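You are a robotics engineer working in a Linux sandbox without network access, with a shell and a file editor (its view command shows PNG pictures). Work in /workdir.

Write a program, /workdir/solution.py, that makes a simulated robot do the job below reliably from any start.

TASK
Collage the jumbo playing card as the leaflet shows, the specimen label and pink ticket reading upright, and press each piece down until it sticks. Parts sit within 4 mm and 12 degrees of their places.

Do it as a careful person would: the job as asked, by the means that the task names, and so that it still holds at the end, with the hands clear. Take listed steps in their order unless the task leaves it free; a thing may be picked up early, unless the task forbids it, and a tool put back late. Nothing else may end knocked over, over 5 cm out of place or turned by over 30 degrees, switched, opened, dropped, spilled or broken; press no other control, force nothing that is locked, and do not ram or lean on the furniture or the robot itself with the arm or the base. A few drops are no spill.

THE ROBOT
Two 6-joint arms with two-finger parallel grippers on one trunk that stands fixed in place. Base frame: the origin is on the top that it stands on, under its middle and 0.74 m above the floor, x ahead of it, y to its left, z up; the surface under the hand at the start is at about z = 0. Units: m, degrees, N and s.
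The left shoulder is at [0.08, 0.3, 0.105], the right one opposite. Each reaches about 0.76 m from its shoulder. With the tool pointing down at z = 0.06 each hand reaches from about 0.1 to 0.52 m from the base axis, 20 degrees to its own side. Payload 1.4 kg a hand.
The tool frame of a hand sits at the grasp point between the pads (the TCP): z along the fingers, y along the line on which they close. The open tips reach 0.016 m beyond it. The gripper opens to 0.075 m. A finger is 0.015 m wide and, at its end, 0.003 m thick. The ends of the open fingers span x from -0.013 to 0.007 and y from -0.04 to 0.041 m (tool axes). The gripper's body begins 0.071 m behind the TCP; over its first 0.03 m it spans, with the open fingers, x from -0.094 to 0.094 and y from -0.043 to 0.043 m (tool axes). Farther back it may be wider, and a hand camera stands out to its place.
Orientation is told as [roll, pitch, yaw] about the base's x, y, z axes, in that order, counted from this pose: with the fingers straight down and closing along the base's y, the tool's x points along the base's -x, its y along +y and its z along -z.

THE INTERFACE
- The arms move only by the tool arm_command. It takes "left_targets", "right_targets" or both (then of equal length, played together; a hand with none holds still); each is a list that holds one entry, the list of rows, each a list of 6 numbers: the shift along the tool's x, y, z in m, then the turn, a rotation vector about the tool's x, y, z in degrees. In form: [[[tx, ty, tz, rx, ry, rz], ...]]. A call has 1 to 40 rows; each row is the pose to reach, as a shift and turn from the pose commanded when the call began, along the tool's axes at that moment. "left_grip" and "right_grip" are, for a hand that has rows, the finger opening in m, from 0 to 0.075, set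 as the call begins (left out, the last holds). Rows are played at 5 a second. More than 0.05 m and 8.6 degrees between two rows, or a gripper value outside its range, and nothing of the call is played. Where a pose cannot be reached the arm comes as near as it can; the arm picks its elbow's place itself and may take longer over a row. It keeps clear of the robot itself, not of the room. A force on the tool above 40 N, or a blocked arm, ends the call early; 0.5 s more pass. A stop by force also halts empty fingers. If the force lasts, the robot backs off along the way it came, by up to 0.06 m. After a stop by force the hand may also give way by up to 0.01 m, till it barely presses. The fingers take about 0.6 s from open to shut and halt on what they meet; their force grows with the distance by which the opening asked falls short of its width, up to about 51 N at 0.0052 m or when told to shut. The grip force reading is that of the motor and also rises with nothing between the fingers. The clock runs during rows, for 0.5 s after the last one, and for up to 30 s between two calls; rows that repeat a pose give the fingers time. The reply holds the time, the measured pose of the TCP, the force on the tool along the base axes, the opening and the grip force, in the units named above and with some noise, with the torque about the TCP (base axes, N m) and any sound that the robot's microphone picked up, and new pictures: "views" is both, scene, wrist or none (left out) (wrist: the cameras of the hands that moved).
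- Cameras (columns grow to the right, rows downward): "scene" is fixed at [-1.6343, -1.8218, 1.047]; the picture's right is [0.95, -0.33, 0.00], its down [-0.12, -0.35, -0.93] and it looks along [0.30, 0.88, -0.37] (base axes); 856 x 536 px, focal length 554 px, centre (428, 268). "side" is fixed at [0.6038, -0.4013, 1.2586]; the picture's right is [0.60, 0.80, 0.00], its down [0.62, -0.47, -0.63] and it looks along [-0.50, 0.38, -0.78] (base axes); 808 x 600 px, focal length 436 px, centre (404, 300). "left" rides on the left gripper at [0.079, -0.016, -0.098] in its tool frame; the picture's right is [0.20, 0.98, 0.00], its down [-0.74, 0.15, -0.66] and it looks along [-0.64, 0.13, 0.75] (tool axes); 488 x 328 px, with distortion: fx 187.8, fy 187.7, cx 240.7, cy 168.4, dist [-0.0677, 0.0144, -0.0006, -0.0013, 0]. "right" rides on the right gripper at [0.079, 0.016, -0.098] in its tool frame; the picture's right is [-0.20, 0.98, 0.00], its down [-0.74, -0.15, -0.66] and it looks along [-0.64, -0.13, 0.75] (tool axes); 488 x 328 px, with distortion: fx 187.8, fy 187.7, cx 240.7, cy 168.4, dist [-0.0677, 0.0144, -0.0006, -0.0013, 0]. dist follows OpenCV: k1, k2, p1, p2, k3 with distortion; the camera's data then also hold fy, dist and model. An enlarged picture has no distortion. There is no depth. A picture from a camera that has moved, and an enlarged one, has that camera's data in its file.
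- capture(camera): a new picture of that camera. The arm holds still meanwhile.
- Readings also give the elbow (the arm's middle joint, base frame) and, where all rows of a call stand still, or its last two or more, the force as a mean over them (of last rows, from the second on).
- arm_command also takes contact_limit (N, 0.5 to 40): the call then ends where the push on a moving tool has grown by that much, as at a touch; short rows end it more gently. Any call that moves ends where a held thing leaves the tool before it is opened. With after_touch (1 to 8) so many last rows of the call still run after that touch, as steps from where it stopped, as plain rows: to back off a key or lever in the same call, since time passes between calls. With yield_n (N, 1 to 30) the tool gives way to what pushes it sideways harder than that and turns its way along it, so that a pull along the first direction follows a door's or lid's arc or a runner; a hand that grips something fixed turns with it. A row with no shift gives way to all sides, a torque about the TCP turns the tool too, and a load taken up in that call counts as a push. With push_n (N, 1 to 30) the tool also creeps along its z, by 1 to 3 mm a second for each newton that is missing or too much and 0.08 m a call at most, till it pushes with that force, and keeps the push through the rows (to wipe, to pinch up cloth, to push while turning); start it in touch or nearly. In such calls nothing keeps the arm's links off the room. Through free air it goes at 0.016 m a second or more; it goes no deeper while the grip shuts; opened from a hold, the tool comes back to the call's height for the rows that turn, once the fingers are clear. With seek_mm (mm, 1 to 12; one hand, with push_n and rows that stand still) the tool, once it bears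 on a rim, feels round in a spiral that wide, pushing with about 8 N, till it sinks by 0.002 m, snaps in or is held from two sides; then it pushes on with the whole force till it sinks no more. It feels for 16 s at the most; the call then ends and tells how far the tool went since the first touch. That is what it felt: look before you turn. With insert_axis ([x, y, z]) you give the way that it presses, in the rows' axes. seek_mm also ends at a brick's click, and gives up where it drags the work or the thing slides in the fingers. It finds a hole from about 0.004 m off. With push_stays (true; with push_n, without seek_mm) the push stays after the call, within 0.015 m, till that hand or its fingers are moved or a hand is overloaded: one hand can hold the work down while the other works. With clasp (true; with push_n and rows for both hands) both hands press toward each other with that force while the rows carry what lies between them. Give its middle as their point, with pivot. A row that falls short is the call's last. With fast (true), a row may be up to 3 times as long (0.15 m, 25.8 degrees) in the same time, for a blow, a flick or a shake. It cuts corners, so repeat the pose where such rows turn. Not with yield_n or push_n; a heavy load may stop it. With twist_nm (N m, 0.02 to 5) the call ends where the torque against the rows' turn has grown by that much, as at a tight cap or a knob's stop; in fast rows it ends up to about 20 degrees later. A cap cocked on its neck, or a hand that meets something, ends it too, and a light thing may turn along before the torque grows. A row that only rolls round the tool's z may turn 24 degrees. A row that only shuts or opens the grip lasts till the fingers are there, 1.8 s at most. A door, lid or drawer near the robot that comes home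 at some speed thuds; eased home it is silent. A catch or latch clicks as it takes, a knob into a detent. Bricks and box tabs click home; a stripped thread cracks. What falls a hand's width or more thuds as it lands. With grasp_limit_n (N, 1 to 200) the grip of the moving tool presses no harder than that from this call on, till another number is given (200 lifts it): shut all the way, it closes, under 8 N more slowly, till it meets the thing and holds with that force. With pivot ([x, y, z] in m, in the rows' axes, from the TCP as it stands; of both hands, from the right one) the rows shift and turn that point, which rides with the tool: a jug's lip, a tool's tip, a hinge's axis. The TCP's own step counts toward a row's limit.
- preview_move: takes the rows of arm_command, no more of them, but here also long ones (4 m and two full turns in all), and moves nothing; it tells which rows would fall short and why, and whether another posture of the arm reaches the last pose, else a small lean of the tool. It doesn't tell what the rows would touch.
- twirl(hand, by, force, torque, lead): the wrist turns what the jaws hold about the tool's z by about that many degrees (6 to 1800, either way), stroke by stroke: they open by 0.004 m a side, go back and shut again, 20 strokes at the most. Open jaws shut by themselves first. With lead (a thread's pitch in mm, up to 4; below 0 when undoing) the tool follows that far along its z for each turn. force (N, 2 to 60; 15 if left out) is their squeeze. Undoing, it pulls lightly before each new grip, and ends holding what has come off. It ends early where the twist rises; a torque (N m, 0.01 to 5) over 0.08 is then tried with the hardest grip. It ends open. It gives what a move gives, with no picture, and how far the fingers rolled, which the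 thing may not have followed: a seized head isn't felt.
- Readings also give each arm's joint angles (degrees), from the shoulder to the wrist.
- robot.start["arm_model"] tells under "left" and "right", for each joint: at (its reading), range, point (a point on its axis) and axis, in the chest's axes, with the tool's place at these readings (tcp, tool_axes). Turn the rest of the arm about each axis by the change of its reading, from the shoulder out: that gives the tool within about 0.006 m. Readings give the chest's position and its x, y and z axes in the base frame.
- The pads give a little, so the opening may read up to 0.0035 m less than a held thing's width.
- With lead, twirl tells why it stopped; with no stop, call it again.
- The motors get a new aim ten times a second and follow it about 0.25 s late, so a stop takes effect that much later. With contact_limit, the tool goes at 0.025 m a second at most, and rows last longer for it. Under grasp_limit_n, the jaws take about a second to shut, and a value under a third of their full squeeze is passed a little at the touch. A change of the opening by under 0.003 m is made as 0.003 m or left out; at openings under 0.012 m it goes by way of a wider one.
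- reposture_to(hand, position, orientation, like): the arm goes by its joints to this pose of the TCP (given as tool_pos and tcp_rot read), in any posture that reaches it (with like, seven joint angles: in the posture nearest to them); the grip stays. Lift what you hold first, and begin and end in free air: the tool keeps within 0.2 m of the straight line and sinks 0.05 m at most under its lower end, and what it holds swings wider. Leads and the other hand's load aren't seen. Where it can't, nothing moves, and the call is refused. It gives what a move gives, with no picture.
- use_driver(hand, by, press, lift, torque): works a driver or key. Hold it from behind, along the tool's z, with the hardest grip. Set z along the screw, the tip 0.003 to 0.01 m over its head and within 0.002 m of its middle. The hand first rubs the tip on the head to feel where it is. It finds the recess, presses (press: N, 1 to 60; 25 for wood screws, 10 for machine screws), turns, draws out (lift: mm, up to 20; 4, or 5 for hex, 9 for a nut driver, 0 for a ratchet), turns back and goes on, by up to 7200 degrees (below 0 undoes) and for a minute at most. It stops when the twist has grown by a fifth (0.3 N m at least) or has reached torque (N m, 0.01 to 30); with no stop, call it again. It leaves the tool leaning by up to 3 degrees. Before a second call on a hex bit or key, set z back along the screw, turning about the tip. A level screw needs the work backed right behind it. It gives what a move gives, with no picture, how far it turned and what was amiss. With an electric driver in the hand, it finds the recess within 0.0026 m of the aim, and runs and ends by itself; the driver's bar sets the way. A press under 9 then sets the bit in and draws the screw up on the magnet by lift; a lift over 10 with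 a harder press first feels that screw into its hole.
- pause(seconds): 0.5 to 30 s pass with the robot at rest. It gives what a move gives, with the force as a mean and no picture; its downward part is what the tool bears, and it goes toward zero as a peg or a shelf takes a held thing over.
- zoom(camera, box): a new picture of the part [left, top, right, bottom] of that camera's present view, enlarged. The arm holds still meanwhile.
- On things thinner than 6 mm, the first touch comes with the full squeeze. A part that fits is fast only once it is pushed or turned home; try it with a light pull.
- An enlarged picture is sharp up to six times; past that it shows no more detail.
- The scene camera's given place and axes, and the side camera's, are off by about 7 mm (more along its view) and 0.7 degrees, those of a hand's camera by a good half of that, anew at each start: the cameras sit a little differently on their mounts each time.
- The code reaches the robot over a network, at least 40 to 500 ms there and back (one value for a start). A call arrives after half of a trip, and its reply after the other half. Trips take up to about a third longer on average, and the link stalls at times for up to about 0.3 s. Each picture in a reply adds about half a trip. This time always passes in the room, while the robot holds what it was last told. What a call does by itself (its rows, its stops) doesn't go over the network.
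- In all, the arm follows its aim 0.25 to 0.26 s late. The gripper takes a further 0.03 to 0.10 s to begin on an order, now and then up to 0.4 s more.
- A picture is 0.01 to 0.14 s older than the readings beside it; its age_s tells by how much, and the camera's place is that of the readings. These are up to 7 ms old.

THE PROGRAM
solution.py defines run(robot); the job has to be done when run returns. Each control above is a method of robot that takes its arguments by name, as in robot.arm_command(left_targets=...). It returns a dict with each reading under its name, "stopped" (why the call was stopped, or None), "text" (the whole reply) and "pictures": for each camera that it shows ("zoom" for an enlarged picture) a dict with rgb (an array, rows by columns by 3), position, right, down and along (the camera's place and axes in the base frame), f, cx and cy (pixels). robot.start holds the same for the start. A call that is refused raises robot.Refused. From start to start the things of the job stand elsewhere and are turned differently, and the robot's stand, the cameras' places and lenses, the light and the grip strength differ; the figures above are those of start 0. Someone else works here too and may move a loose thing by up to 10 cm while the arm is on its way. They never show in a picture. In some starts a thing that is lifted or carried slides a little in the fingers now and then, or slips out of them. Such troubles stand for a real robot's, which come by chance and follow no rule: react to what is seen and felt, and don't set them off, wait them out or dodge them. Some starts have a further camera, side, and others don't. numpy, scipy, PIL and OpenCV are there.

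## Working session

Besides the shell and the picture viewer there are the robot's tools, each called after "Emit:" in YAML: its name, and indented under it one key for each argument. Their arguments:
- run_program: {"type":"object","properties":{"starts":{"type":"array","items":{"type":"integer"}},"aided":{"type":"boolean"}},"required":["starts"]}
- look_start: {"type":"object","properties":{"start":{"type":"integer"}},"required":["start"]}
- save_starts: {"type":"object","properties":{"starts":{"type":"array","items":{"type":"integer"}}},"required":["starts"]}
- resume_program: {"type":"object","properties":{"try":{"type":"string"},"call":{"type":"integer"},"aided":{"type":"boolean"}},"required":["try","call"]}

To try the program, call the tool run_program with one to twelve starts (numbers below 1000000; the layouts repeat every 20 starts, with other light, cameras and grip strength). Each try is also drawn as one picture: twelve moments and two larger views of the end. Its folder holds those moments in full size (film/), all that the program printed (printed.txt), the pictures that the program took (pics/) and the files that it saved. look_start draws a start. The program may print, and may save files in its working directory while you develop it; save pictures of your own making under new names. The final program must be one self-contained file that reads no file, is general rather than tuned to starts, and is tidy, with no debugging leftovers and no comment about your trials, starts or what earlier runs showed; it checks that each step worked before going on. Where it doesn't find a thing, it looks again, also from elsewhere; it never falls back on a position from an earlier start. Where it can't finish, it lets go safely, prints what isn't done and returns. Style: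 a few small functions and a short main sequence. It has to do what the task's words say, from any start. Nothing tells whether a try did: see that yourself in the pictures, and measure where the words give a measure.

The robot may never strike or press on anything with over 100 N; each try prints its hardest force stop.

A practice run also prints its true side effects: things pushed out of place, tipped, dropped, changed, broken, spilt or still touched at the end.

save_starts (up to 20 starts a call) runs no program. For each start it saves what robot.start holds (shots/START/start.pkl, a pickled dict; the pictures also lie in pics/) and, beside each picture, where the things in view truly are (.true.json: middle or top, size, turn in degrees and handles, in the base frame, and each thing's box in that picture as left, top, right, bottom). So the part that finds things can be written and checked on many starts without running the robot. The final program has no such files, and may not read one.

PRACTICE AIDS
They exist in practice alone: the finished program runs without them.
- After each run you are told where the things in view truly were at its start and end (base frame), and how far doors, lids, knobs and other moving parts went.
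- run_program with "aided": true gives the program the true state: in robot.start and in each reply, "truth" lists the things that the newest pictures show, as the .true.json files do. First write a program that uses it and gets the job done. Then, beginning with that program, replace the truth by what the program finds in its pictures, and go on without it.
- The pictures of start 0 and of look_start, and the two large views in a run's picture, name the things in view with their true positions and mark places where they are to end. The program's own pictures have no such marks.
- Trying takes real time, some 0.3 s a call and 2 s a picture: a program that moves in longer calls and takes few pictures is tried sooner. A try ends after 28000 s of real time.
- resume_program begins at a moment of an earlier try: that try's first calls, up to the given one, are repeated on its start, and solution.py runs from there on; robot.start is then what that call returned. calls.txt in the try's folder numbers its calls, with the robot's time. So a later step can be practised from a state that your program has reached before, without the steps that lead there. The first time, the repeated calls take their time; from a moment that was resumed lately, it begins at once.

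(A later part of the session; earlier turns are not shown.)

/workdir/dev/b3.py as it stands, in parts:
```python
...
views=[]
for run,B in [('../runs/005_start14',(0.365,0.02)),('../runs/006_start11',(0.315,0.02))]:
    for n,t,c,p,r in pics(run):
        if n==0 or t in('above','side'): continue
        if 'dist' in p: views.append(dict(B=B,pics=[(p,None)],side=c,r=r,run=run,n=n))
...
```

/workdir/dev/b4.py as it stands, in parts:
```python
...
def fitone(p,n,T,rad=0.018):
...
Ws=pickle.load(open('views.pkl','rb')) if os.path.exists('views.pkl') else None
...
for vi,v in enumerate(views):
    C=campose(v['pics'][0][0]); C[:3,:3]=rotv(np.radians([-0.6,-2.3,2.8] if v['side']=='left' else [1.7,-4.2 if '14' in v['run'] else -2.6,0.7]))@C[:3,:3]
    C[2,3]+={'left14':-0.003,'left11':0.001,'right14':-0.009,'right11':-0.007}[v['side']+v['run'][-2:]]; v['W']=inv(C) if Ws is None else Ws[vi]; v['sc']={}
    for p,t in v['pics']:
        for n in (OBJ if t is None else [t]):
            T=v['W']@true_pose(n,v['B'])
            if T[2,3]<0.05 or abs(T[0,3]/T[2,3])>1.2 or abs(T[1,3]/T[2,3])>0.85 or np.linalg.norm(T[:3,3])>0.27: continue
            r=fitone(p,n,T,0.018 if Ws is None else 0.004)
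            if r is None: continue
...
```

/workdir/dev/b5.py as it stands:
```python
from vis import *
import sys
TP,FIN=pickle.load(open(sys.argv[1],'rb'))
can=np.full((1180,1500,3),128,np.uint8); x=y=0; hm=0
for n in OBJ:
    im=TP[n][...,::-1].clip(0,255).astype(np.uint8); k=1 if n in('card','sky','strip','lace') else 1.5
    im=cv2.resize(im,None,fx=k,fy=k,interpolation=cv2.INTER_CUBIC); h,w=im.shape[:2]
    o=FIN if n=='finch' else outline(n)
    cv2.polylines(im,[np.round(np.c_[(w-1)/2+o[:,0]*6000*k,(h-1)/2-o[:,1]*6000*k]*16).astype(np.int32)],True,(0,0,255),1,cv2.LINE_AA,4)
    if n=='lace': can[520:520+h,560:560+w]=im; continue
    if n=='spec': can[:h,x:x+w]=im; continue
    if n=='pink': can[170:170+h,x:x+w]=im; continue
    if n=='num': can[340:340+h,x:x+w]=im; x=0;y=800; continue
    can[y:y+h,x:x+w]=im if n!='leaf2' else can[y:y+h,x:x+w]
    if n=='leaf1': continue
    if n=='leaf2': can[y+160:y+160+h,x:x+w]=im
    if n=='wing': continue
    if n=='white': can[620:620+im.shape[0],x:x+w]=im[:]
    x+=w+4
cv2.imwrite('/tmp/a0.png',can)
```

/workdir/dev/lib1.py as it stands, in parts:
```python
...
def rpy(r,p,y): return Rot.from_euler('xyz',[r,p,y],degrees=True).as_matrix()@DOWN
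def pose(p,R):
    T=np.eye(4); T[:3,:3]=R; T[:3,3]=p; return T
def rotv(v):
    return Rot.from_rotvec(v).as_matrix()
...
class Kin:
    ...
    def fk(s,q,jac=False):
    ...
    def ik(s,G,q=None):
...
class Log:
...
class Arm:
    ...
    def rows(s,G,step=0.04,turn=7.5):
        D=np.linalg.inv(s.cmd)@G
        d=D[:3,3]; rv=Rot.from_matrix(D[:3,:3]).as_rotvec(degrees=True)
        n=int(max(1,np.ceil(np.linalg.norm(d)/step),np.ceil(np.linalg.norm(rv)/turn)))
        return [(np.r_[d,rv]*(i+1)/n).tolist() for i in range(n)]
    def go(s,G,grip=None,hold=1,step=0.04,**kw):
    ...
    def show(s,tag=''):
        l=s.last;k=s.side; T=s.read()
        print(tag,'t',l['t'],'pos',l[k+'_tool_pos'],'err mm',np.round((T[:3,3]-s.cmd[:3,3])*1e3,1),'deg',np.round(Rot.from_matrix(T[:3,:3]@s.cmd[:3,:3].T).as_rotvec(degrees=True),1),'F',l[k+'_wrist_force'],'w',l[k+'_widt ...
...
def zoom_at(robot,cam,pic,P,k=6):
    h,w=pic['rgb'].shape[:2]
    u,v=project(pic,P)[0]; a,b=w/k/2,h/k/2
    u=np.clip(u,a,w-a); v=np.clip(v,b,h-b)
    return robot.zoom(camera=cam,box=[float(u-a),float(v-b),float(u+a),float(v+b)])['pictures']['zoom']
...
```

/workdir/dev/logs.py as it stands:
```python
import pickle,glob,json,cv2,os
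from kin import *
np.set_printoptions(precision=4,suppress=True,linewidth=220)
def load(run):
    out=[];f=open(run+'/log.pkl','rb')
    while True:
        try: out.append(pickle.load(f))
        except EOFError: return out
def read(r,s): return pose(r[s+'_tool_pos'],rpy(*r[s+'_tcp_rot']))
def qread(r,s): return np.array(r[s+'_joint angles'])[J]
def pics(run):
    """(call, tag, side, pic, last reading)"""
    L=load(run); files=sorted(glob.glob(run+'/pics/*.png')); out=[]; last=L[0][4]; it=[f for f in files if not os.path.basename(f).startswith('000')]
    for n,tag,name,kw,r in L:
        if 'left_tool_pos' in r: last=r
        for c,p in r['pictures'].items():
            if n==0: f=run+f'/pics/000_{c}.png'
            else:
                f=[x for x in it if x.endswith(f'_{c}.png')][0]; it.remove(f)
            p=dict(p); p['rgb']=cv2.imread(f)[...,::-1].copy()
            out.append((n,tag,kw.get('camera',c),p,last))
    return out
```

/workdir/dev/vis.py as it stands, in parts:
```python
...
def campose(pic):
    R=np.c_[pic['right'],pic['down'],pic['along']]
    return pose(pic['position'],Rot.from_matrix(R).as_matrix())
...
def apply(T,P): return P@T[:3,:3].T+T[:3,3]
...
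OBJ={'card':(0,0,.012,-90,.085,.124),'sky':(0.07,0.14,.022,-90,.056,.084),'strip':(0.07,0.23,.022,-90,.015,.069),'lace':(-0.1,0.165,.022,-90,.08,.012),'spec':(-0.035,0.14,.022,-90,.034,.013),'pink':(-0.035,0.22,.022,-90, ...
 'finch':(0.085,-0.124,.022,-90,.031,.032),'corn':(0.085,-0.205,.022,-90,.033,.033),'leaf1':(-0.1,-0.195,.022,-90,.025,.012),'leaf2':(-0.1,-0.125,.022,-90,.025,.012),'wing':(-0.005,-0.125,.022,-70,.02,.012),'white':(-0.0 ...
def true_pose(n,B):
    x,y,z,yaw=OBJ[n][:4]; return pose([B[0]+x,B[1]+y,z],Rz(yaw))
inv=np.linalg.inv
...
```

```bash
cd /workdir/dev && python3 - <<'E'
s=open('b3.py').read()
s=s.replace("[('../runs/005_start14',(0.365,0.02)),('../runs/006_start11',(0.315,0.02))]","[('../runs/007_start16',(0.315,0.02)),('../runs/007_start19',(0.315,0.02))]").replace("('above','side')","('above','side','fing')")
open('b3.py','w').write(s)
s=open('b4.py').read()
a=s.index("    C=campose(v['pics'][0][0]); C[:3,:3]"); b=s.index("    for p,t in v['pics']:\n        for n in (OBJ")
s=s[:a]+'''    v['W']=inv(campose(v['pics'][0][0])) if Ws is None else Ws[vi]; v['sc']={}
    if Ws is None:
        Q=[];uv=[]
        for p,t in v['pics'][1:]:
            r=fitone(p,t,v['W']@true_pose(t,v['B']),0.025)
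            if r is not None and r[1]>0.8:
                Q.append(apply(true_pose(t,v['B']),r[2][::50])); X=apply(r[0],r[2][::50]); uv.append(X[:,:2]/X[:,2:])
        if Q:
            _,rv,tv=cv2.solvePnP(np.vstack(Q),np.vstack(uv),np.eye(3),None,cv2.Rodrigues(v['W'][:3,:3])[0],v['W'][:3,3:].copy(),True); v['W']=pose(tv[:,0],rotv(rv[:,0]))
        else: print('no init')
'''+s[b:].replace("0.018 if Ws is None else 0.004","0.005")
open('b4.py','w').write(s)
E
rm -f views.pkl; python3 b4.py tp3.pkl tp4.pkl | head -36;  python3 b4.py tp4.pkl tp5.pkl | grep -v "{" | head -15; python3 b4.py tp5.pkl tp6.pkl | grep -v "{"; python3 b5.py tp6.pkl
python3 - <<'E'
from vis import *
a=[cv2.resize(p['rgb'][::-1,::-1,::-1],(488,328)) for n,t,c,p,r in pics('../runs/007_start19') if t=='fing']
cv2.imwrite('/tmp/a1.png',np.vstack([np.hstack(a[i:i+3]) for i in range(0,12,3)]))
E
```

```text
0 {'sky': 0.98, 'strip': 0.97, 'sky*': 0.99, 'strip*': 0.99}
1 {'sky': 0.94, 'strip': 0.9, 'spec': 0.97, 'pink': 0.98, 'spec*': 0.99, 'pink*': 1.0, 'sky*': 0.99}
2 {'strip': 0.92, 'lace': 0.89, 'spec': 0.97, 'pink': 0.95, 'num': 0.97, 'spec*': 0.99, 'pink*': 1.0, 'num*': 0.99, 'lace*': 1.0}
3 {'sky': 0.97, 'strip': 0.93, 'sky*': 0.99}
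4 {'card': 0.98, 'sky': 0.93, 'finch': 0.75, 'wing': 0.67, 'card*': 0.94}
5 {'finch': 0.96, 'corn': 0.96, 'finch*': 0.99, 'corn*': 1.0}
6 {'corn': 0.91, 'wing': 0.83, 'white': 0.99, 'yellow': 0.9, 'yellow*': 1.0, 'white*': 0.99, 'wing*': 0.99, 'corn*': 0.99}
7 {'card': 0.94, 'finch': 0.87, 'corn': 0.9, 'leaf1': 0.93, 'leaf2': 0.93, 'wing': 0.8, 'yellow': 0.87, 'leaf1*': 1.0, 'leaf2*': 1.0, 'wing*': 0.97}
8 {'finch': 0.81, 'corn': 0.9, 'wing': 0.91, 'finch*': 0.87}
9 {'card': 0.98, 'sky': 0.95, 'finch': 0.69, 'wing': 0.85, 'card*': 0.95}
10 {'sky': 0.98, 'strip': 0.97, 'sky*': 0.99, 'strip*': 0.99}
11 {'sky': 0.96, 'strip': 0.91, 'spec': 0.96, 'pink': 0.96, 'spec*': 0.99, 'pink*': 1.0, 'sky*': 0.99}
12 {'strip': 0.91, 'lace': 0.84, 'spec': 0.98, 'pink': 0.96, 'num': 0.98, 'spec*': 0.99, 'pink*': 0.99, 'num*': 0.99, 'lace*': 0.99}
13 {'sky': 0.97, 'strip': 0.91, 'sky*': 0.99}
14 {'card': 0.97, 'sky': 0.91, 'spec': 0.93, 'finch': 0.76, 'wing': 0.71, 'card*': 0.97}
15 {'finch': 0.94, 'corn': 0.94, 'finch*': 0.98, 'corn*': 0.99}
16 {'corn': 0.91, 'wing': 0.72, 'white': 0.98, 'yellow': 0.84, 'yellow*': 0.99, 'white*': 0.96, 'wing*': 0.99, 'corn*': 0.97}
17 {'card': 0.93, 'finch': 0.88, 'corn': 0.91, 'leaf1': 0.89, 'leaf2': 0.91, 'wing': 0.8, 'white': 0.98, 'yellow': 0.87, 'leaf1*': 0.99, 'leaf2*': 1.0, 'wing*': 0.97, 'white*': 0.94}
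18 {'finch': 0.8, 'corn': 0.9, 'wing': 0.24, 'white': 0.96, 'finch*': 0.87}
19 {'card': 0.98, 'sky': 0.95, 'finch': 0.65, 'wing': 0.83, 'white': 0.94, 'card*': 0.96}
rms 0.1288132995265334 median 0.04571492863141202
card [-0.35  0.24 -0.27 -0.93] [-0.06 -0.16] [0.05 0.16]
sky [-0.06  0.25 -0.44 -0.33] [0.02 0.04] [-0.05  0.08]
strip [ 0.23 -0.01  0.1  -0.26] [ 0.01 -0.02] [0.08 0.09]
lace [-0.14  0.34 -0.3  -0.23] [-0.11  0.31] [ 0.05 -0.03]
spec [ 0.84 -0.36 -0.01  0.43] [ 0.16 -0.19] [-0.01 -0.  ]
pink [ 0.39  0.11 -0.12  0.35] [-0.03  0.07] [ 0. -0.]
num [0.33 0.06 0.25 0.08] [-0.18  0.05] [ 0.03 -0.  ]
finch [ 0.98 -0.34 -0.14  0.65] [-0.51  0.13] [0.01 0.01]
corn [-0.38 -0.15 -0.2  -0.15] [-0.16  0.03] [ 0.04 -0.  ]
leaf1 [-0.57 -0.23  0.09 -0.5 ] [-0.04 -0.04] [0. 0.]
leaf2 [-0.06 -0.27  0.28 -0.08] [-0.04  0.14] [ 0. -0.]
wing [-0.11  0.12 -0.27 -0.08] [0.21 0.04] [-0.01 -0.  ]
white [-0.44  0.38 -0.38 -0.36] [0.08 0.09] [-0. -0.]
yellow [-0.69  0.18  0.07 -0.72] [ 0.05 -0.18] [-0.  0.]
left 2 rot [ 0.91 -2.96  0.61] pos [-6.9 -4.5 -3.1] [12. 33. 74. 74. 90. 12.]
rms 0.07295028518460944 median 0.03141837688011151
card [-0.42 -0.06 -0.07 -0.42] [ 0.02 -0.04] [0.06 0.  ]
sky [-0.15 -0.05 -0.05  0.04] [0.01 0.01] [-0.   -0.02]
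strip [-0.28  0.13  0.01 -0.06] [0.01 0.  ] [-0.02  0.01]
lace [-0.07  0.03  0.03 -0.05] [0.01 0.01] [-0.   -0.02]
spec [-0.01 -0.01  0.04 -0.01] [-0.02  0.  ] [-0. -0.]
pink [-0.03 -0.02 -0.07 -0.04] [-0.    0.01] [ 0. -0.]
num [0.05 0.07 0.   0.09] [-0.01  0.01] [ 0. -0.]
finch [ 0.36 -0.25  0.28  0.2 ] [-0.24  0.27] [0.   0.01]
corn [ 0.06 -0.23 -0.01  0.03] [-0.    0.02] [0.01 0.  ]
leaf1 [-0.03  0.01 -0.04 -0.06] [0.01 0.  ] [-0.  0.]
leaf2 [ 0.    0.01 -0.02 -0.01] [-0. -0.] [0. 0.]
wing [-0.12  0.01 -0.04  0.05] [-0.    0.01] [-0. -0.]
white [-0.16 -0.02 -0.   -0.12] [ 0. -0.] [-0.  0.]
yellow [-0.01 -0.02  0.04  0.  ] [-0.01 -0.01] [0. 0.]
rms 0.06878575757454379 median 0.03126331513834657
card [-0.02 -0.03  0.01 -0.04] [ 0.01 -0.06] [0.02 0.02]
sky [-0.01 -0.   -0.03 -0.02] [-0.    0.01] [0.01 0.01]
strip [ 0.17 -0.11  0.11 -0.2 ] [ 0.01 -0.  ] [0.04 0.04]
lace [-0.01  0.01  0.03 -0.01] [0.01 0.01] [-0.01 -0.01]
spec [ 0.03 -0.    0.02  0.01] [-0.    0.01] [-0. -0.]
pink [-0.03 -0.01 -0.06 -0.05] [-0.    0.01] [ 0. -0.]
num [0.02 0.   0.01 0.04] [-0.    0.01] [-0. -0.]
finch [ 0.17 -0.14  0.15  0.12] [-0.1   0.15] [-0.  0.]
corn [-0.   -0.12 -0.02 -0.  ] [0.   0.03] [0. 0.]
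leaf1 [-0.03  0.01 -0.03 -0.06] [ 0.01 -0.  ] [-0.  0.]
leaf2 [-0.01  0.01 -0.02 -0.02] [-0. -0.] [-0.  0.]
wing [-0.09  0.01 -0.04  0.04] [-0.    0.01] [-0. -0.]
white [-0.16 -0.02 -0.01 -0.12] [0. 0.] [-0. -0.]
yellow [-0.02 -0.01  0.03  0.  ] [-0.02 -0.  ] [ 0. -0.]
left 2 rot [ 0.93 -2.72  0.61] pos [-6.3 -4.6 -2.9] [12. 33. 74. 74. 90. 12.]
left 6 rot [ 0.44 -2.93  0.72] pos [-6.3 -3.3 -3.3] [15. 17. 99. 65. 90. 15.]
left 11 rot [ 0.35 -3.15  0.48] pos [-7.1 -3.7 -3.7] [ 13.   2. 116.  63.  90.  13.]
left 17 rot [-0.28 -3.27  0.63] pos [-7.  -4.5 -3.9] [29. 36. 68. 75. 90. 28.]
left 21 rot [-0.92 -3.07  0.58] pos [-7.3 -5.4 -3.8] [40. 38. 65. 76. 90. 39.]
right 38 rot [ 1.56 -2.45  4.63] pos [-4.6 -4.9 -8.6] [21. 41. 61. 78. 89. 20.]
right 42 rot [ 1.36 -2.77  4.86] pos [-5.9 -3.6 -9.3] [18. 20. 94. 67. 89. 19.]
right 48 rot [ 1.95 -2.35  4.85] pos [-6.2 -3.  -9.2] [ 34.   8. 109.  64.  90.  34.]
right 54 rot [ 1.73 -2.28  4.56] pos [-5.4 -1.1 -8.1] [34. 43. 58. 79. 90. 34.]
right 58 rot [ 1.69 -2.05  4.89] pos [-5.5 -0.7 -9.3] [43. 47. 50. 82. 90. 43.]
left 2 rot [0.34 0.83 0.18] pos [-1.2  1.9  4.1] [12. 34. 72. 74. 90. 12.]
left 6 rot [0.1  0.63 0.38] pos [-0.8  2.7  3.3] [15. 17. 98. 66. 90. 15.]
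left 11 rot [-0.03  0.37  0.16] pos [-2.   1.6  3.5] [ 13.   2. 115.  63.  90.  13.]
left 17 rot [0.49 0.49 0.35] pos [-0.6  3.1  1.9] [29. 37. 67. 75. 90. 29.]
left 21 rot [0.33 0.23 0.14] pos [-1.4  3.9  1.6] [40. 38. 65. 76. 90. 39.]
right 38 rot [-2.31  1.34 -0.19] pos [3.4 0.  6. ] [21. 41. 61. 78. 89. 20.]
right 42 rot [-2.36  1.01  0.04] pos [ 2.4 -0.   4.8] [18. 20. 94. 66. 90. 19.]
right 48 rot [-2.5   0.33 -0.01] pos [ 2.9 -3.2  3.6] [ 34.   8. 108.  64.  90.  34.]
right 54 rot [-2.74  0.56 -0.27] pos [2.8 1.  4.2] [34. 42. 58. 79. 90. 34.]
right 58 rot [-2.83 -0.06  0.05] pos [ 2.3 -0.8  2.8] [43. 46. 51. 82. 90. 43.]
```

View /tmp/a0.png

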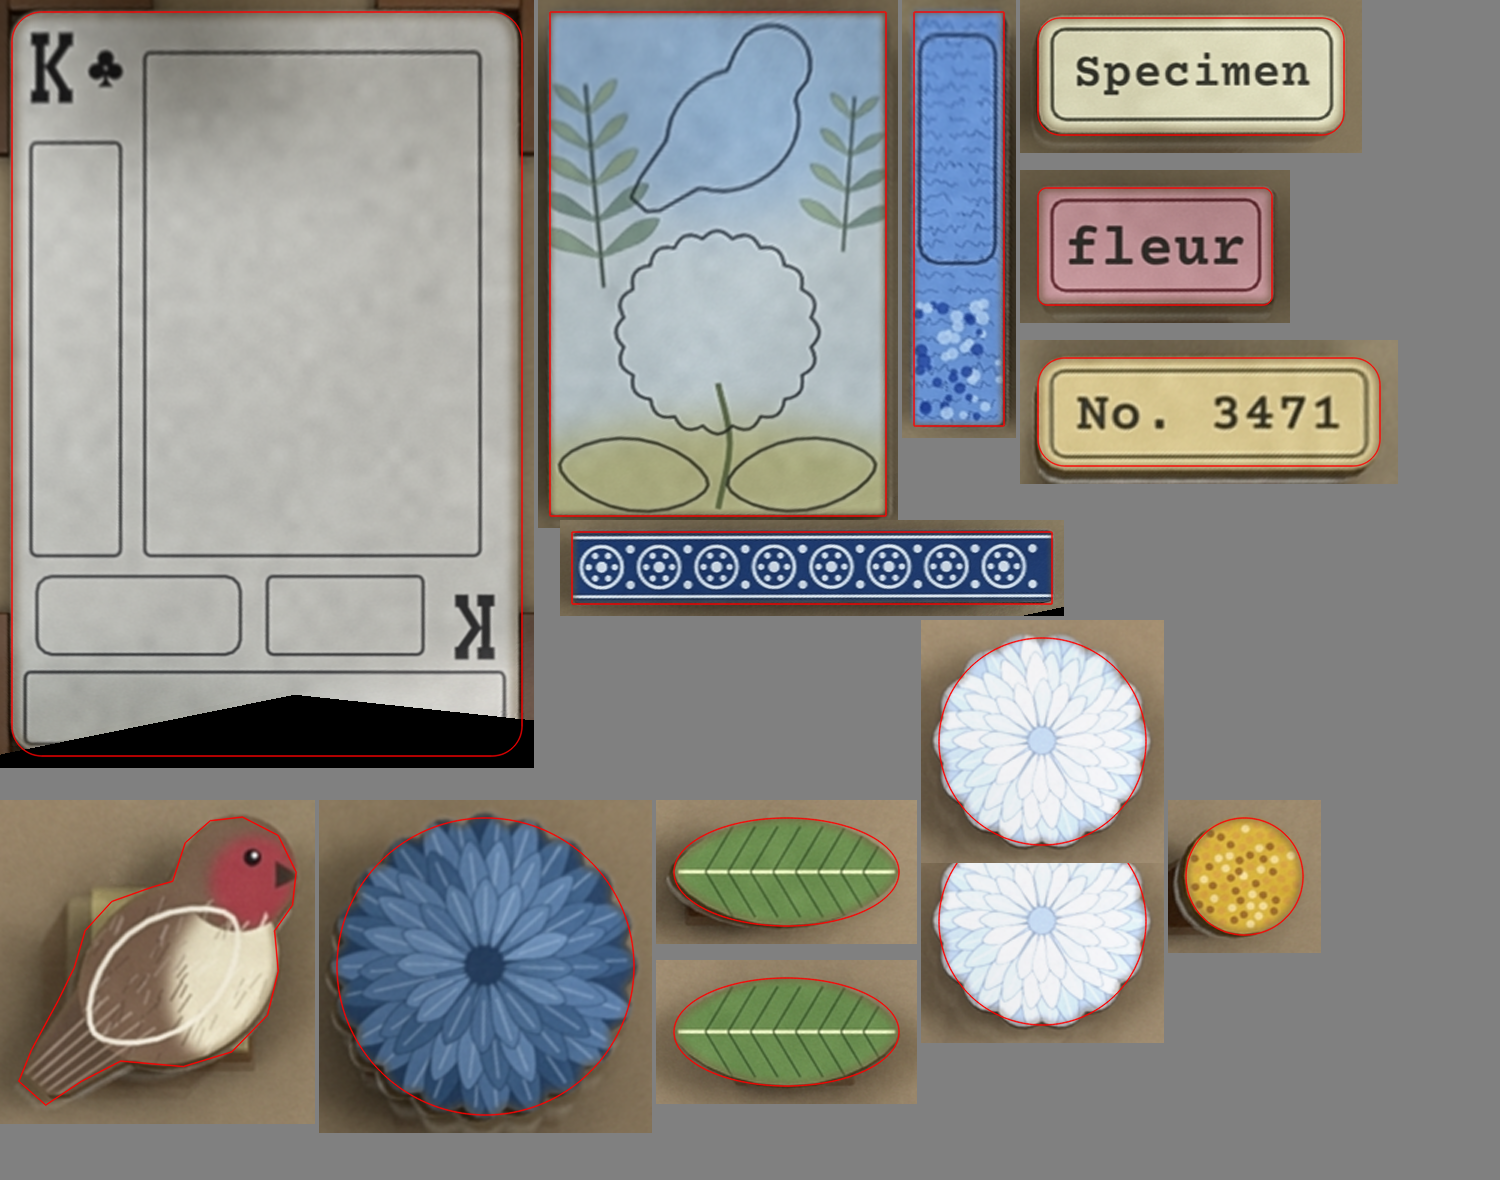

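View /tmp/a1.png

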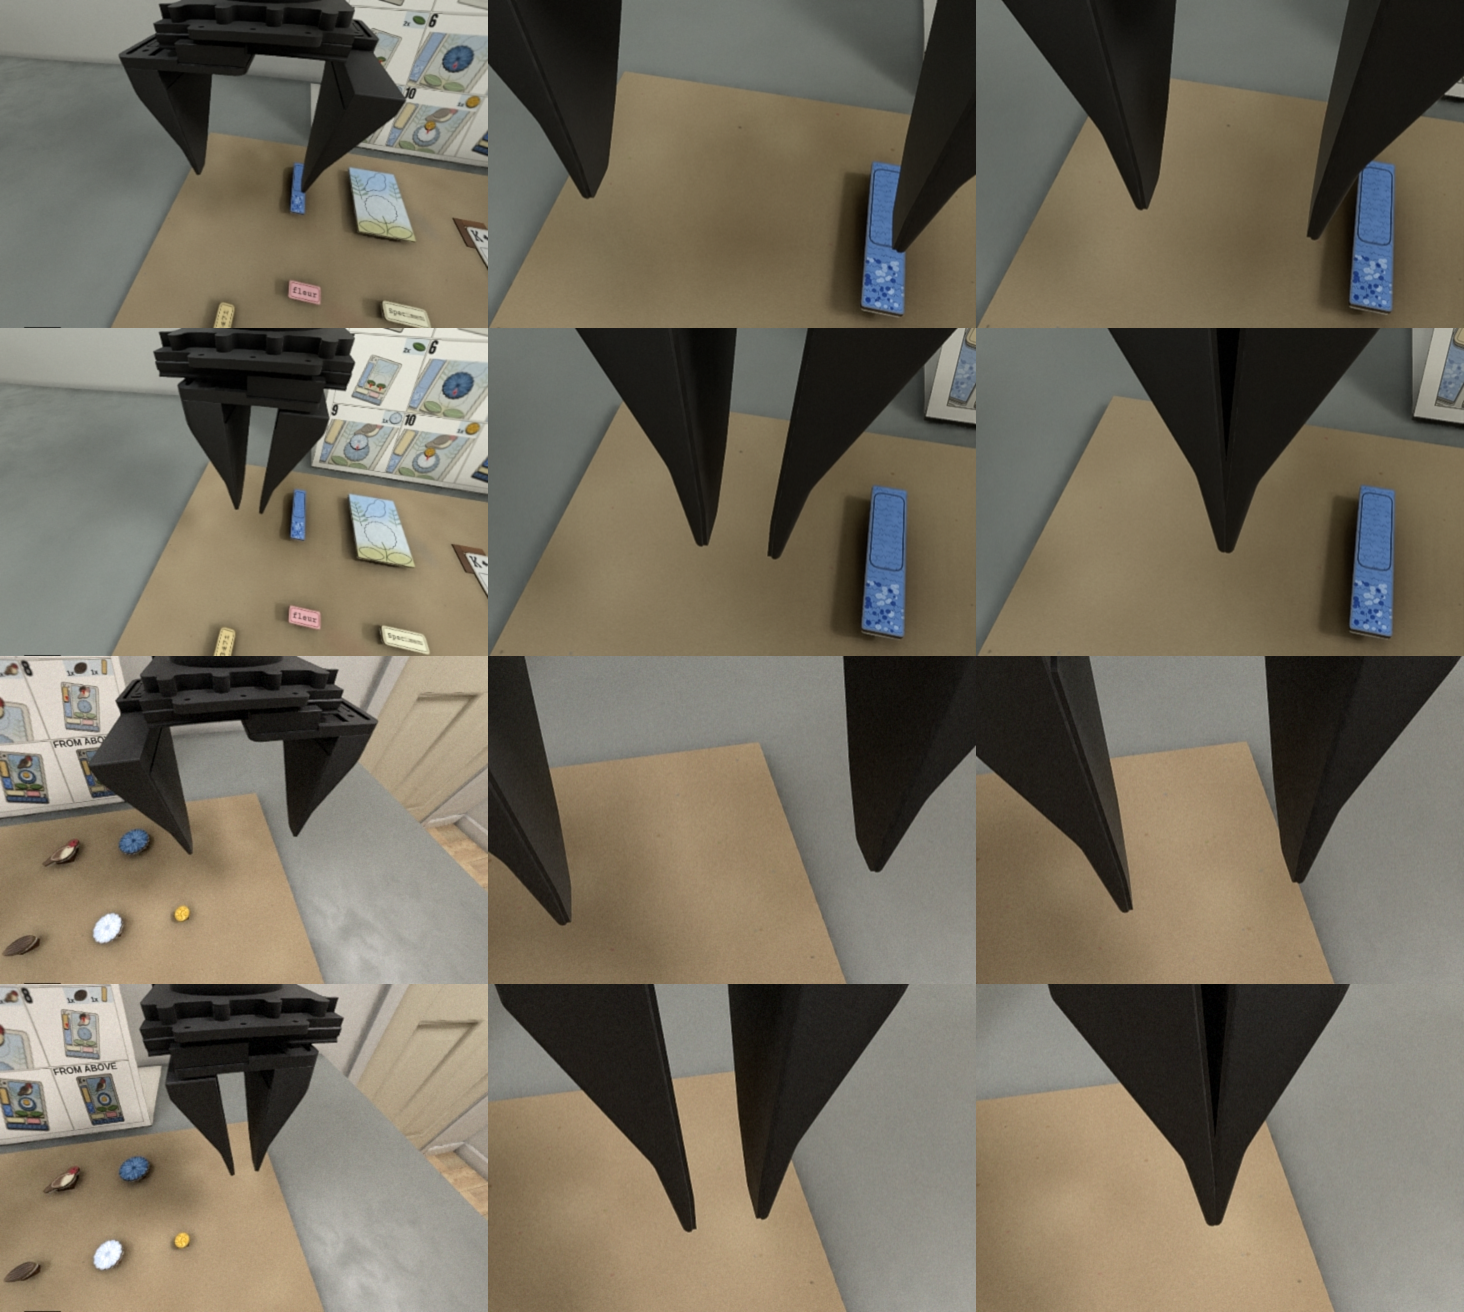

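```bash
cd /workdir && cat dev/lib1.py - > solution.py <<'E'
def run(robot):
    robot=Log(robot)
    L,R=Arm(robot,'left'),Arm(robot,'right')
    L.go(pose([0.30,0.10,0.075],rpy(0,0,0)),grip=0.03,hold=4); L.show()
    R.go(pose([0.30,-0.15,0.14],rpy(0,-30,60)))
    r=R.go(pose([0.29,-0.03,0.13],rpy(0,-30,85)),hold=8); R.show()
    pic=robot.capture(camera='right')['pictures']['right']
    zoom_at(robot,'right',pic,[0.30,0.09,0.075],4)
    L.go(pose([0.30,0.10,0.075],rpy(0,0,0)),grip=0.0,hold=8); L.show()
    zoom_at(robot,'right',pic,[0.30,0.09,0.075],4)
    zoom_at(robot,'scene',robot.start['pictures']['scene'],[0.32,0.10,0.12],4)
    R.go(pose([0.30,-0.2,0.14],rpy(0,-30,60)))
    R.go(pose([0.36,-0.3,0.08],rpy(0,0,0)),hold=8)
    zoom_at(robot,'scene',robot.start['pictures']['scene'],[0.36,-0.3,0.15],3)
    zoom_at(robot,'scene',robot.start['pictures']['scene'],[0.36,-0.3,0.09],6)
E
```

```text
(no output)
```

Emit:
run_program:
  starts: [4]

```text
start 4: the program ran to its end; ended at 19 s after 12 calls; force stops 0; side effects: none; picture: runs/008_start4/film.png
truly, at the start (base frame, m): sky panel middle [0.385, 0.26, 0.02], turned -90.0 degrees; blue script strip middle [0.385, 0.35, 0.02], turned -90.0 degrees; lace border middle [0.215, 0.285, 0.02], turned -90.0 degrees; specimen label middle [0.28, 0.26, 0.02], turned -90.0 degrees; pink ticket middle [0.28, 0.34, 0.02], turned -90.0 degrees; large cornflower middle [0.4, -0.085, 0.02], turned -90.0 degrees; leaf cutout middle [0.215, -0.005, 0.02], turned -90.0 degrees; leaf cutout middle [0.215, -0.075, 0.02], turned -90.0 degrees; wing cutout middle [0.31, -0.005, 0.02], turned -70.0 degrees; small white flower middle [0.31, -0.075, 0.02], turned -90.0 degrees; yellow flower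 center middle [0.31, -0.14, 0.02], turned -90.0 degrees; king of clubs card middle [0.315, 0.12, 0.011], turned -90.0 degrees; collage project board middle [0.315, 0.12, 0.009], turned -90.0 degrees; collage leaflet middle [0.585, 0.12, 0.133], turned -90.0 degrees
truly, at the end (base frame, m): sky panel middle [0.385, 0.26, 0.02], turned -90.0 degrees; blue script strip middle [0.385, 0.35, 0.02], turned -90.0 degrees; lace border middle [0.215, 0.285, 0.02], turned -90.0 degrees; large cornflower middle [0.4, -0.085, 0.02], turned -90.0 degrees; leaf cutout middle [0.215, -0.005, 0.02], turned -90.0 degrees; leaf cutout middle [0.215, -0.075, 0.02], turned -90.0 degrees; bird number label middle [0.24, 0.4, 0.02], turned 0.0 degrees; wing cutout middle [0.31, -0.005, 0.02], turned -70.0 degrees; small white flower middle [0.31, -0.075, 0.02], turned -90.0 degrees; yellow flower center middle [0.31, -0.14, 0.02], turned -90.0 degrees; king of clubs card middle [0.315, 0.12, 0.011], turned -90.0 degrees; collage project board middle [0.315, 0.12, 0.009], turned -90.0 degrees; collage leaflet middle [0.585, 0.12, 0.133], turned -90.0 degrees
 t 2.6 pos [0.3011, 0.0989, 0.0749] err mm [ 1.1 -1.1 -0.1] deg [-0.2  0.5 -0.7] F [2.0, -1.3, 1.0] w 0.0305 0.1 None
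 t 8.7 pos [0.2878, -0.0358, 0.1297] err mm [-2.2 -5.8 -0.3] deg [-0.8  0.3 -0.8] F [-2.9, -2.2, -1.0] w 0.0751 0.1 None
 t 12.0 pos [0.3008, 0.0992, 0.0747] err mm [ 0.8 -0.8 -0.3] deg [-0.2  0.6 -0.7] F [0.9, -1.1, 1.3] w 0.0 38.3 None
```

```bash
cd /workdir/dev; python3 - <<'E'
from vis import *
P=[x for x in pics('../runs/008_start4') if x[0]>0]
a=[cv2.resize((p['rgb'][::-1,::-1,::-1] if c=='right' else p['rgb'][...,::-1]),(732,492),interpolation=cv2.INTER_CUBIC) for n,t,c,p,r in P]
a=[(255*(x/255)**0.6).astype(np.uint8) for x in a]
cv2.imwrite('/tmp/a1.png',np.vstack([np.hstack(a[i:i+2]) for i in range(0,6,2)]))
E
```

```text
(no output)
```

View /tmp/a1.png

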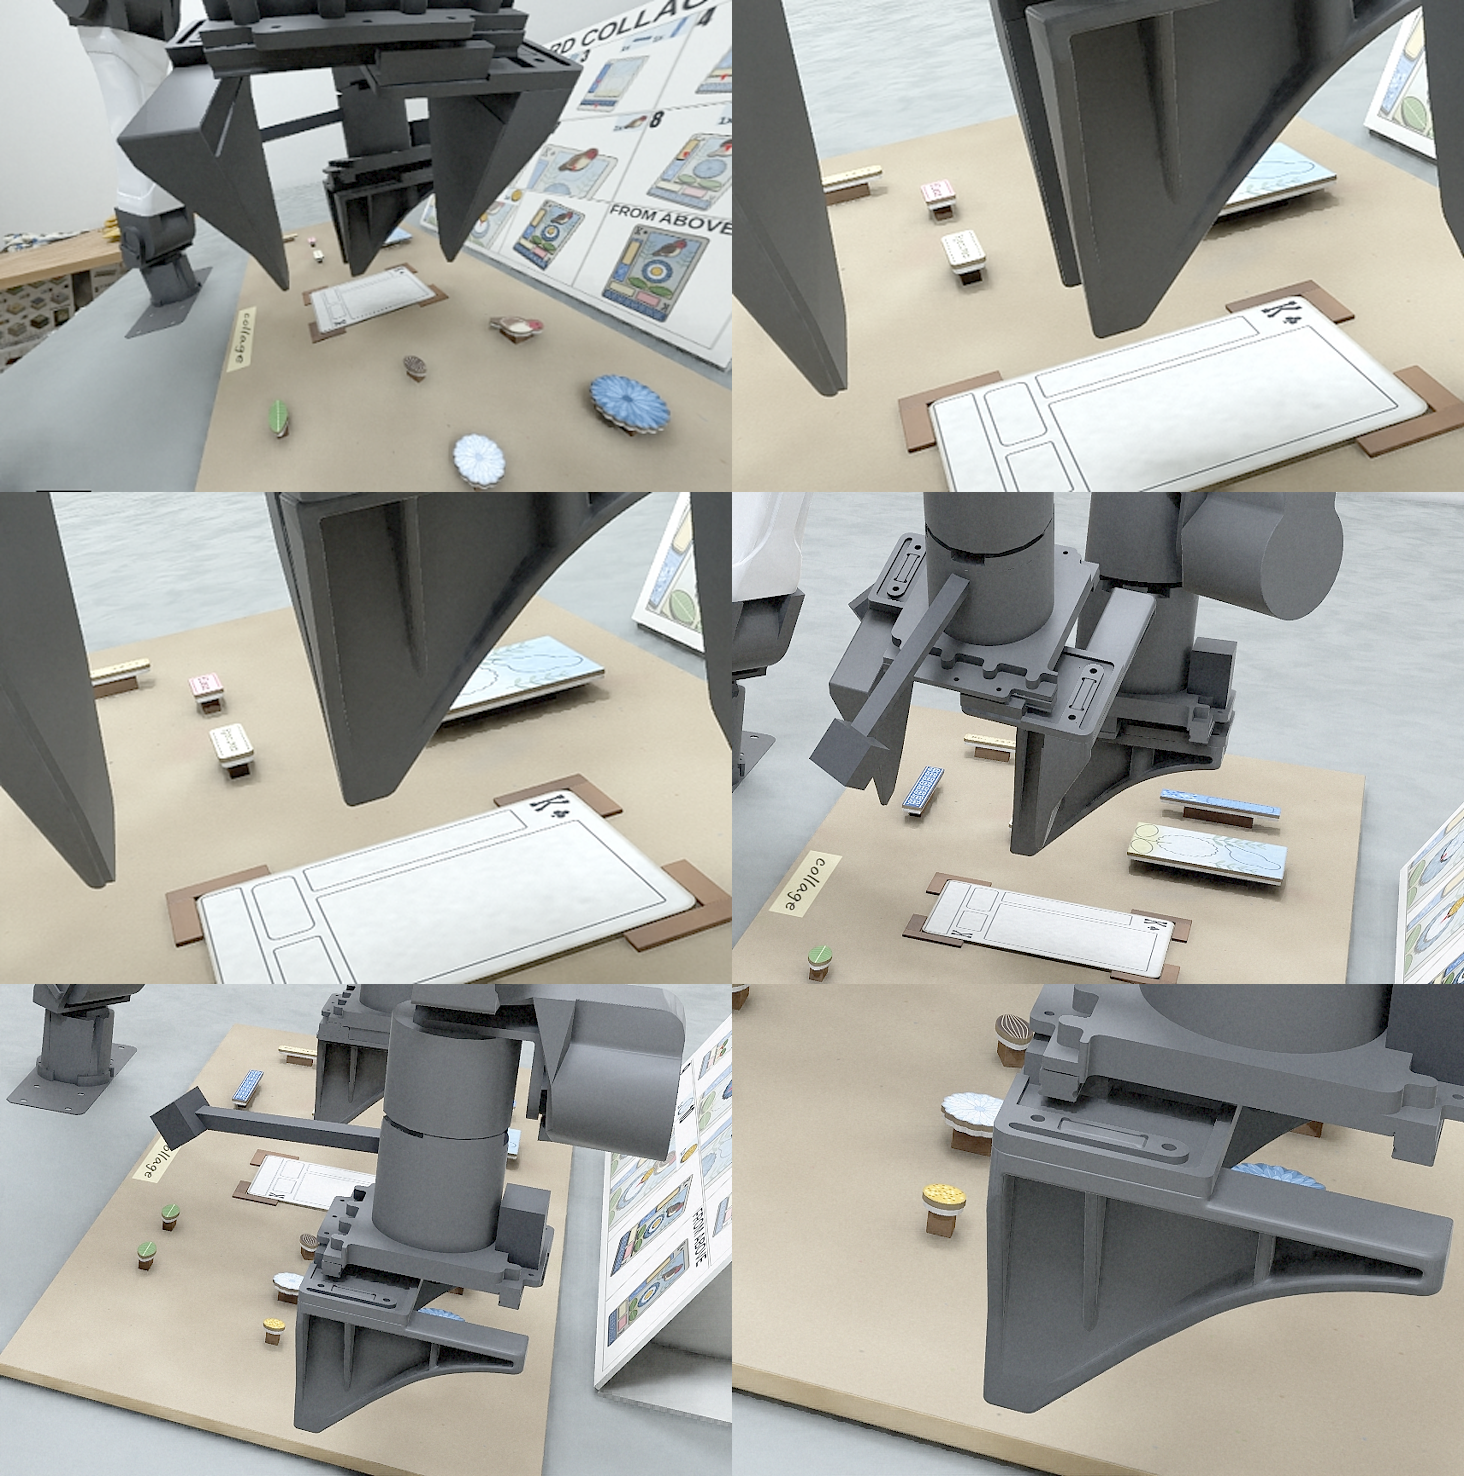

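```bash
cd /workdir && cat dev/lib1.py - > solution.py <<'E'
def play(a,qs):
    inv=np.linalg.inv(a.cmd); rows=[]
    for q in qs:
        T=a.K.fk(q); D=inv@T
        rows.append(np.r_[D[:3,3],Rot.from_matrix(D[:3,:3]).as_rotvec(degrees=True)].tolist())
    a.last=a.robot.arm_command(**{a.side+'_targets':[rows]}); a.cmd=T
    return a.K.ik(a.read(),qs[-1])[0]
def run(robot):
    robot=Log(robot); rs=np.random.RandomState(1); out=[]
    for side,y in(('left',0.08),('right',-0.05)):
        a=Arm(robot,side)
        G=pose([0.33,y,0.075],rpy(0,0,0)); a.go(G,hold=3); q0=a.K.ik(G)[0]; q=a.K.ik(a.read())[0]
        D=np.radians([0.3,1.0,0.7,0.65,0.65,0.65])
        for i in range(150):
            mode=i%3
            e=np.radians(rs.choice([0.15,0.3,0.6,1.2,2.0],6)*rs.uniform(0.7,1.3,6))*np.where(rs.rand(6)<0.5+np.degrees(q0-q)*0.3,1,-1)
            k=rs.uniform(0.5,1.5,6); qd=q+e; qc=qd+D*k*np.sign(e)
            if mode==0: qs=[qc,qc,qc,qd,qd]
            elif mode==1: qs=[q+e*f+D*k*np.sign(e) for f in (0.25,0.5,0.75,1,1)]+[qd,qd]
            else: qs=[qd+D*k*np.sign(e)*f for f in (1.5,-1.35,1.2,-1.05,0.9,-0.7,0.5,0)]
            qn=play(a,qs); out.append((side,mode,np.degrees(e),np.degrees(D*k),np.degrees(qn-q))); q=qn
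        a.go(pose([0.38,0.3*(1 if side=='left' else -1),0.11],rpy(0,0,0)))
    pickle.dump(out,open('fric.pkl','wb'))
E
```

```text
(no output)
```

Emit:
run_program:
  starts: [16,2]

```text
start 16: the program crashed; ended at 143 s after 76 calls; force stops 0; side effects: none; picture: runs/009_start16/film.png
truly, at the start (base frame, m): sky panel middle [0.385, 0.16, 0.02], turned -90.0 degrees; blue script strip middle [0.385, 0.25, 0.02], turned -90.0 degrees; lace border middle [0.215, 0.185, 0.02], turned -90.0 degrees; specimen label middle [0.28, 0.16, 0.02], turned -90.0 degrees; finch cutout middle [0.4, -0.104, 0.02], turned -90.0 degrees; large cornflower middle [0.4, -0.185, 0.02], turned -90.0 degrees; leaf cutout middle [0.215, -0.175, 0.02], turned -90.0 degrees; bird number label middle [0.24, 0.3, 0.02], turned 0.0 degrees; small white flower middle [0.31, -0.175, 0.02], turned -90.0 degrees; king of clubs card middle [0.315, 0.02, 0.011], turned -90.0 degrees; collage project board middle [0.315, 0.02, 0.009], turned -90.0 degrees; collage leaflet middle [0.585, 0.02, 0.133], turned -90.0 degrees
truly, at the end (base frame, m): sky panel middle [0.385, 0.16, 0.02], turned -90.0 degrees; blue script strip middle [0.385, 0.25, 0.02], turned -90.0 degrees; lace border middle [0.215, 0.185, 0.02], turned -90.0 degrees; specimen label middle [0.28, 0.16, 0.02], turned -90.0 degrees; finch cutout middle [0.4, -0.104, 0.02], turned -90.0 degrees; large cornflower middle [0.4, -0.185, 0.02], turned -90.0 degrees; leaf cutout middle [0.215, -0.175, 0.02], turned -90.0 degrees; bird number label middle [0.24, 0.3, 0.02], turned 0.0 degrees; small white flower middle [0.31, -0.175, 0.02], turned -90.0 degrees; king of clubs card middle [0.315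, 0.02, 0.011], turned -90.0 degrees; collage project board middle [0.315, 0.02, 0.009], turned -90.0 degrees; collage leaflet middle [0.585, 0.02, 0.133], turned -90.0 degrees
Traceback (most recent call last):
  File "solution.py", line 111, in run
    qn=play(a,qs); out.append((side,mode,np.degrees(e),np.degrees(D*k),np.degrees(qn-q))); q=qn
  File "solution.py", line 96, in play
    a.last=a.robot.arm_command(**{a.side+'_targets':[rows]}); a.cmd=T
           ~~~~~~~~~~~~~~~~~~~^^^^^^^^^^^^^^^^^^^^^^^^^^^^^^
  File "solution.py", line 50, in call
    r=getattr(s.robot,name)(**kw); s.put(name,kw,r); return r
Refused: row 2 steps farther than a row can; nothing moved

start 2: the program crashed; ended at 136 s after 68 calls; force stops 0; side effects: none; picture: runs/009_start2/film.png
truly, at the start (base frame, m): sky panel middle [0.385, 0.26, 0.02], turned -90.0 degrees; blue script strip middle [0.385, 0.35, 0.02], turned -90.0 degrees; lace border middle [0.215, 0.285, 0.02], turned -90.0 degrees; specimen label middle [0.28, 0.26, 0.02], turned -90.0 degrees; finch cutout middle [0.4, -0.004, 0.02], turned -90.0 degrees; large cornflower middle [0.4, -0.085, 0.02], turned -90.0 degrees; leaf cutout middle [0.215, -0.005, 0.02], turned -90.0 degrees; leaf cutout middle [0.215, -0.075, 0.02], turned -90.0 degrees; bird number label middle [0.24, 0.4, 0.02], turned 0.0 degrees; small white flower middle [0.31, -0.075, 0.02], turned -90.0 degrees; king of clubs card middle [0.315, 0.12, 0.011], turned -90.0 degrees; collage project board middle [0.315, 0.12, 0.009], turned -90.0 degrees; collage leaflet middle [0.581, 0.107, 0.133], turned -89.0 degrees
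truly, at the end (base frame, m): sky panel middle [0.385, 0.26, 0.02], turned -90.0 degrees; blue script strip middle [0.385, 0.35, 0.02], turned -90.0 degrees; lace border middle [0.215, 0.285, 0.02], turned -90.0 degrees; specimen label middle [0.28, 0.26, 0.02], turned -90.0 degrees; finch cutout middle [0.4, -0.004, 0.02], turned -90.0 degrees; large cornflower middle [0.4, -0.085, 0.02], turned -90.0 degrees; leaf cutout middle [0.215, -0.005, 0.02], turned -90.0 degrees; leaf cutout middle [0.215, -0.075, 0.02], turned -90.0 degrees; bird number label middle [0.24, 0.4, 0.02], turned 0.0 degrees; small white flower middle [0.31, -0.075, 0.02], turned -90.0 degrees; king of clubs card middle [0.315, 0.12, 0.011], turned -90.0 degrees; collage project board middle [0.315, 0.12, 0.009], turned -90.0 degrees; collage leaflet middle [0.581, 0.107, 0.133], turned -89.0 degrees
Traceback (most recent call last):
  File "solution.py", line 111, in run
    qn=play(a,qs); out.append((side,mode,np.degrees(e),np.degrees(D*k),np.degrees(qn-q))); q=qn
  File "solution.py", line 96, in play
    a.last=a.robot.arm_command(**{a.side+'_targets':[rows]}); a.cmd=T
           ~~~~~~~~~~~~~~~~~~~^^^^^^^^^^^^^^^^^^^^^^^^^^^^^^
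  File "solution.py", line 50, in call
    r=getattr(s.robot,name)(**kw); s.put(name,kw,r); return r
Refused: row 1 steps farther than a row can; nothing moved
```

```bash
cd /workdir/dev; python3 -c "import matplotlib; print(matplotlib.__version__)"; cat > t7.py <<'E'
import pickle,numpy as np,glob
np.set_printoptions(precision=2,suppress=True,linewidth=200)
for f in sorted(glob.glob('../runs/009_*/fric.pkl')):
  O=pickle.load(open(f,'rb')); print(f)
  for mode in range(3):
    o=[x for x in O if x[1]==mode]; e=np.array([x[2] for x in o]); d=np.array([x[3] for x in o]); m=np.array([x[4] for x in o])
    over=(m-e)*np.sign(e)
    print(' mode',mode)
    for j in range(6):
        s=''
        for lo,hi in((0,0.42),(0.42,0.82),(0.82,3)):
            k=(abs(e[:,j])>=lo)&(abs(e[:,j])<hi); p=np.polyfit(d[k,j],over[k,j],1)
            s+=' | slope %.2f zero at %.2f res %.2f rms %.2f'%(p[0],-p[1]/p[0],np.std(over[k,j]-np.polyval(p,d[k,j])),np.sqrt(np.mean(over[k,j]**2)))
        print('   j',j,s)
E
python3 t7.py
```

```text
Traceback (most recent call last):
  File "<string>", line 1, in <module>
    import matplotlib; print(matplotlib.__version__)
    ^^^^^^^^^^^^^^^^^
ModuleNotFoundError: No module named 'matplotlib'
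```

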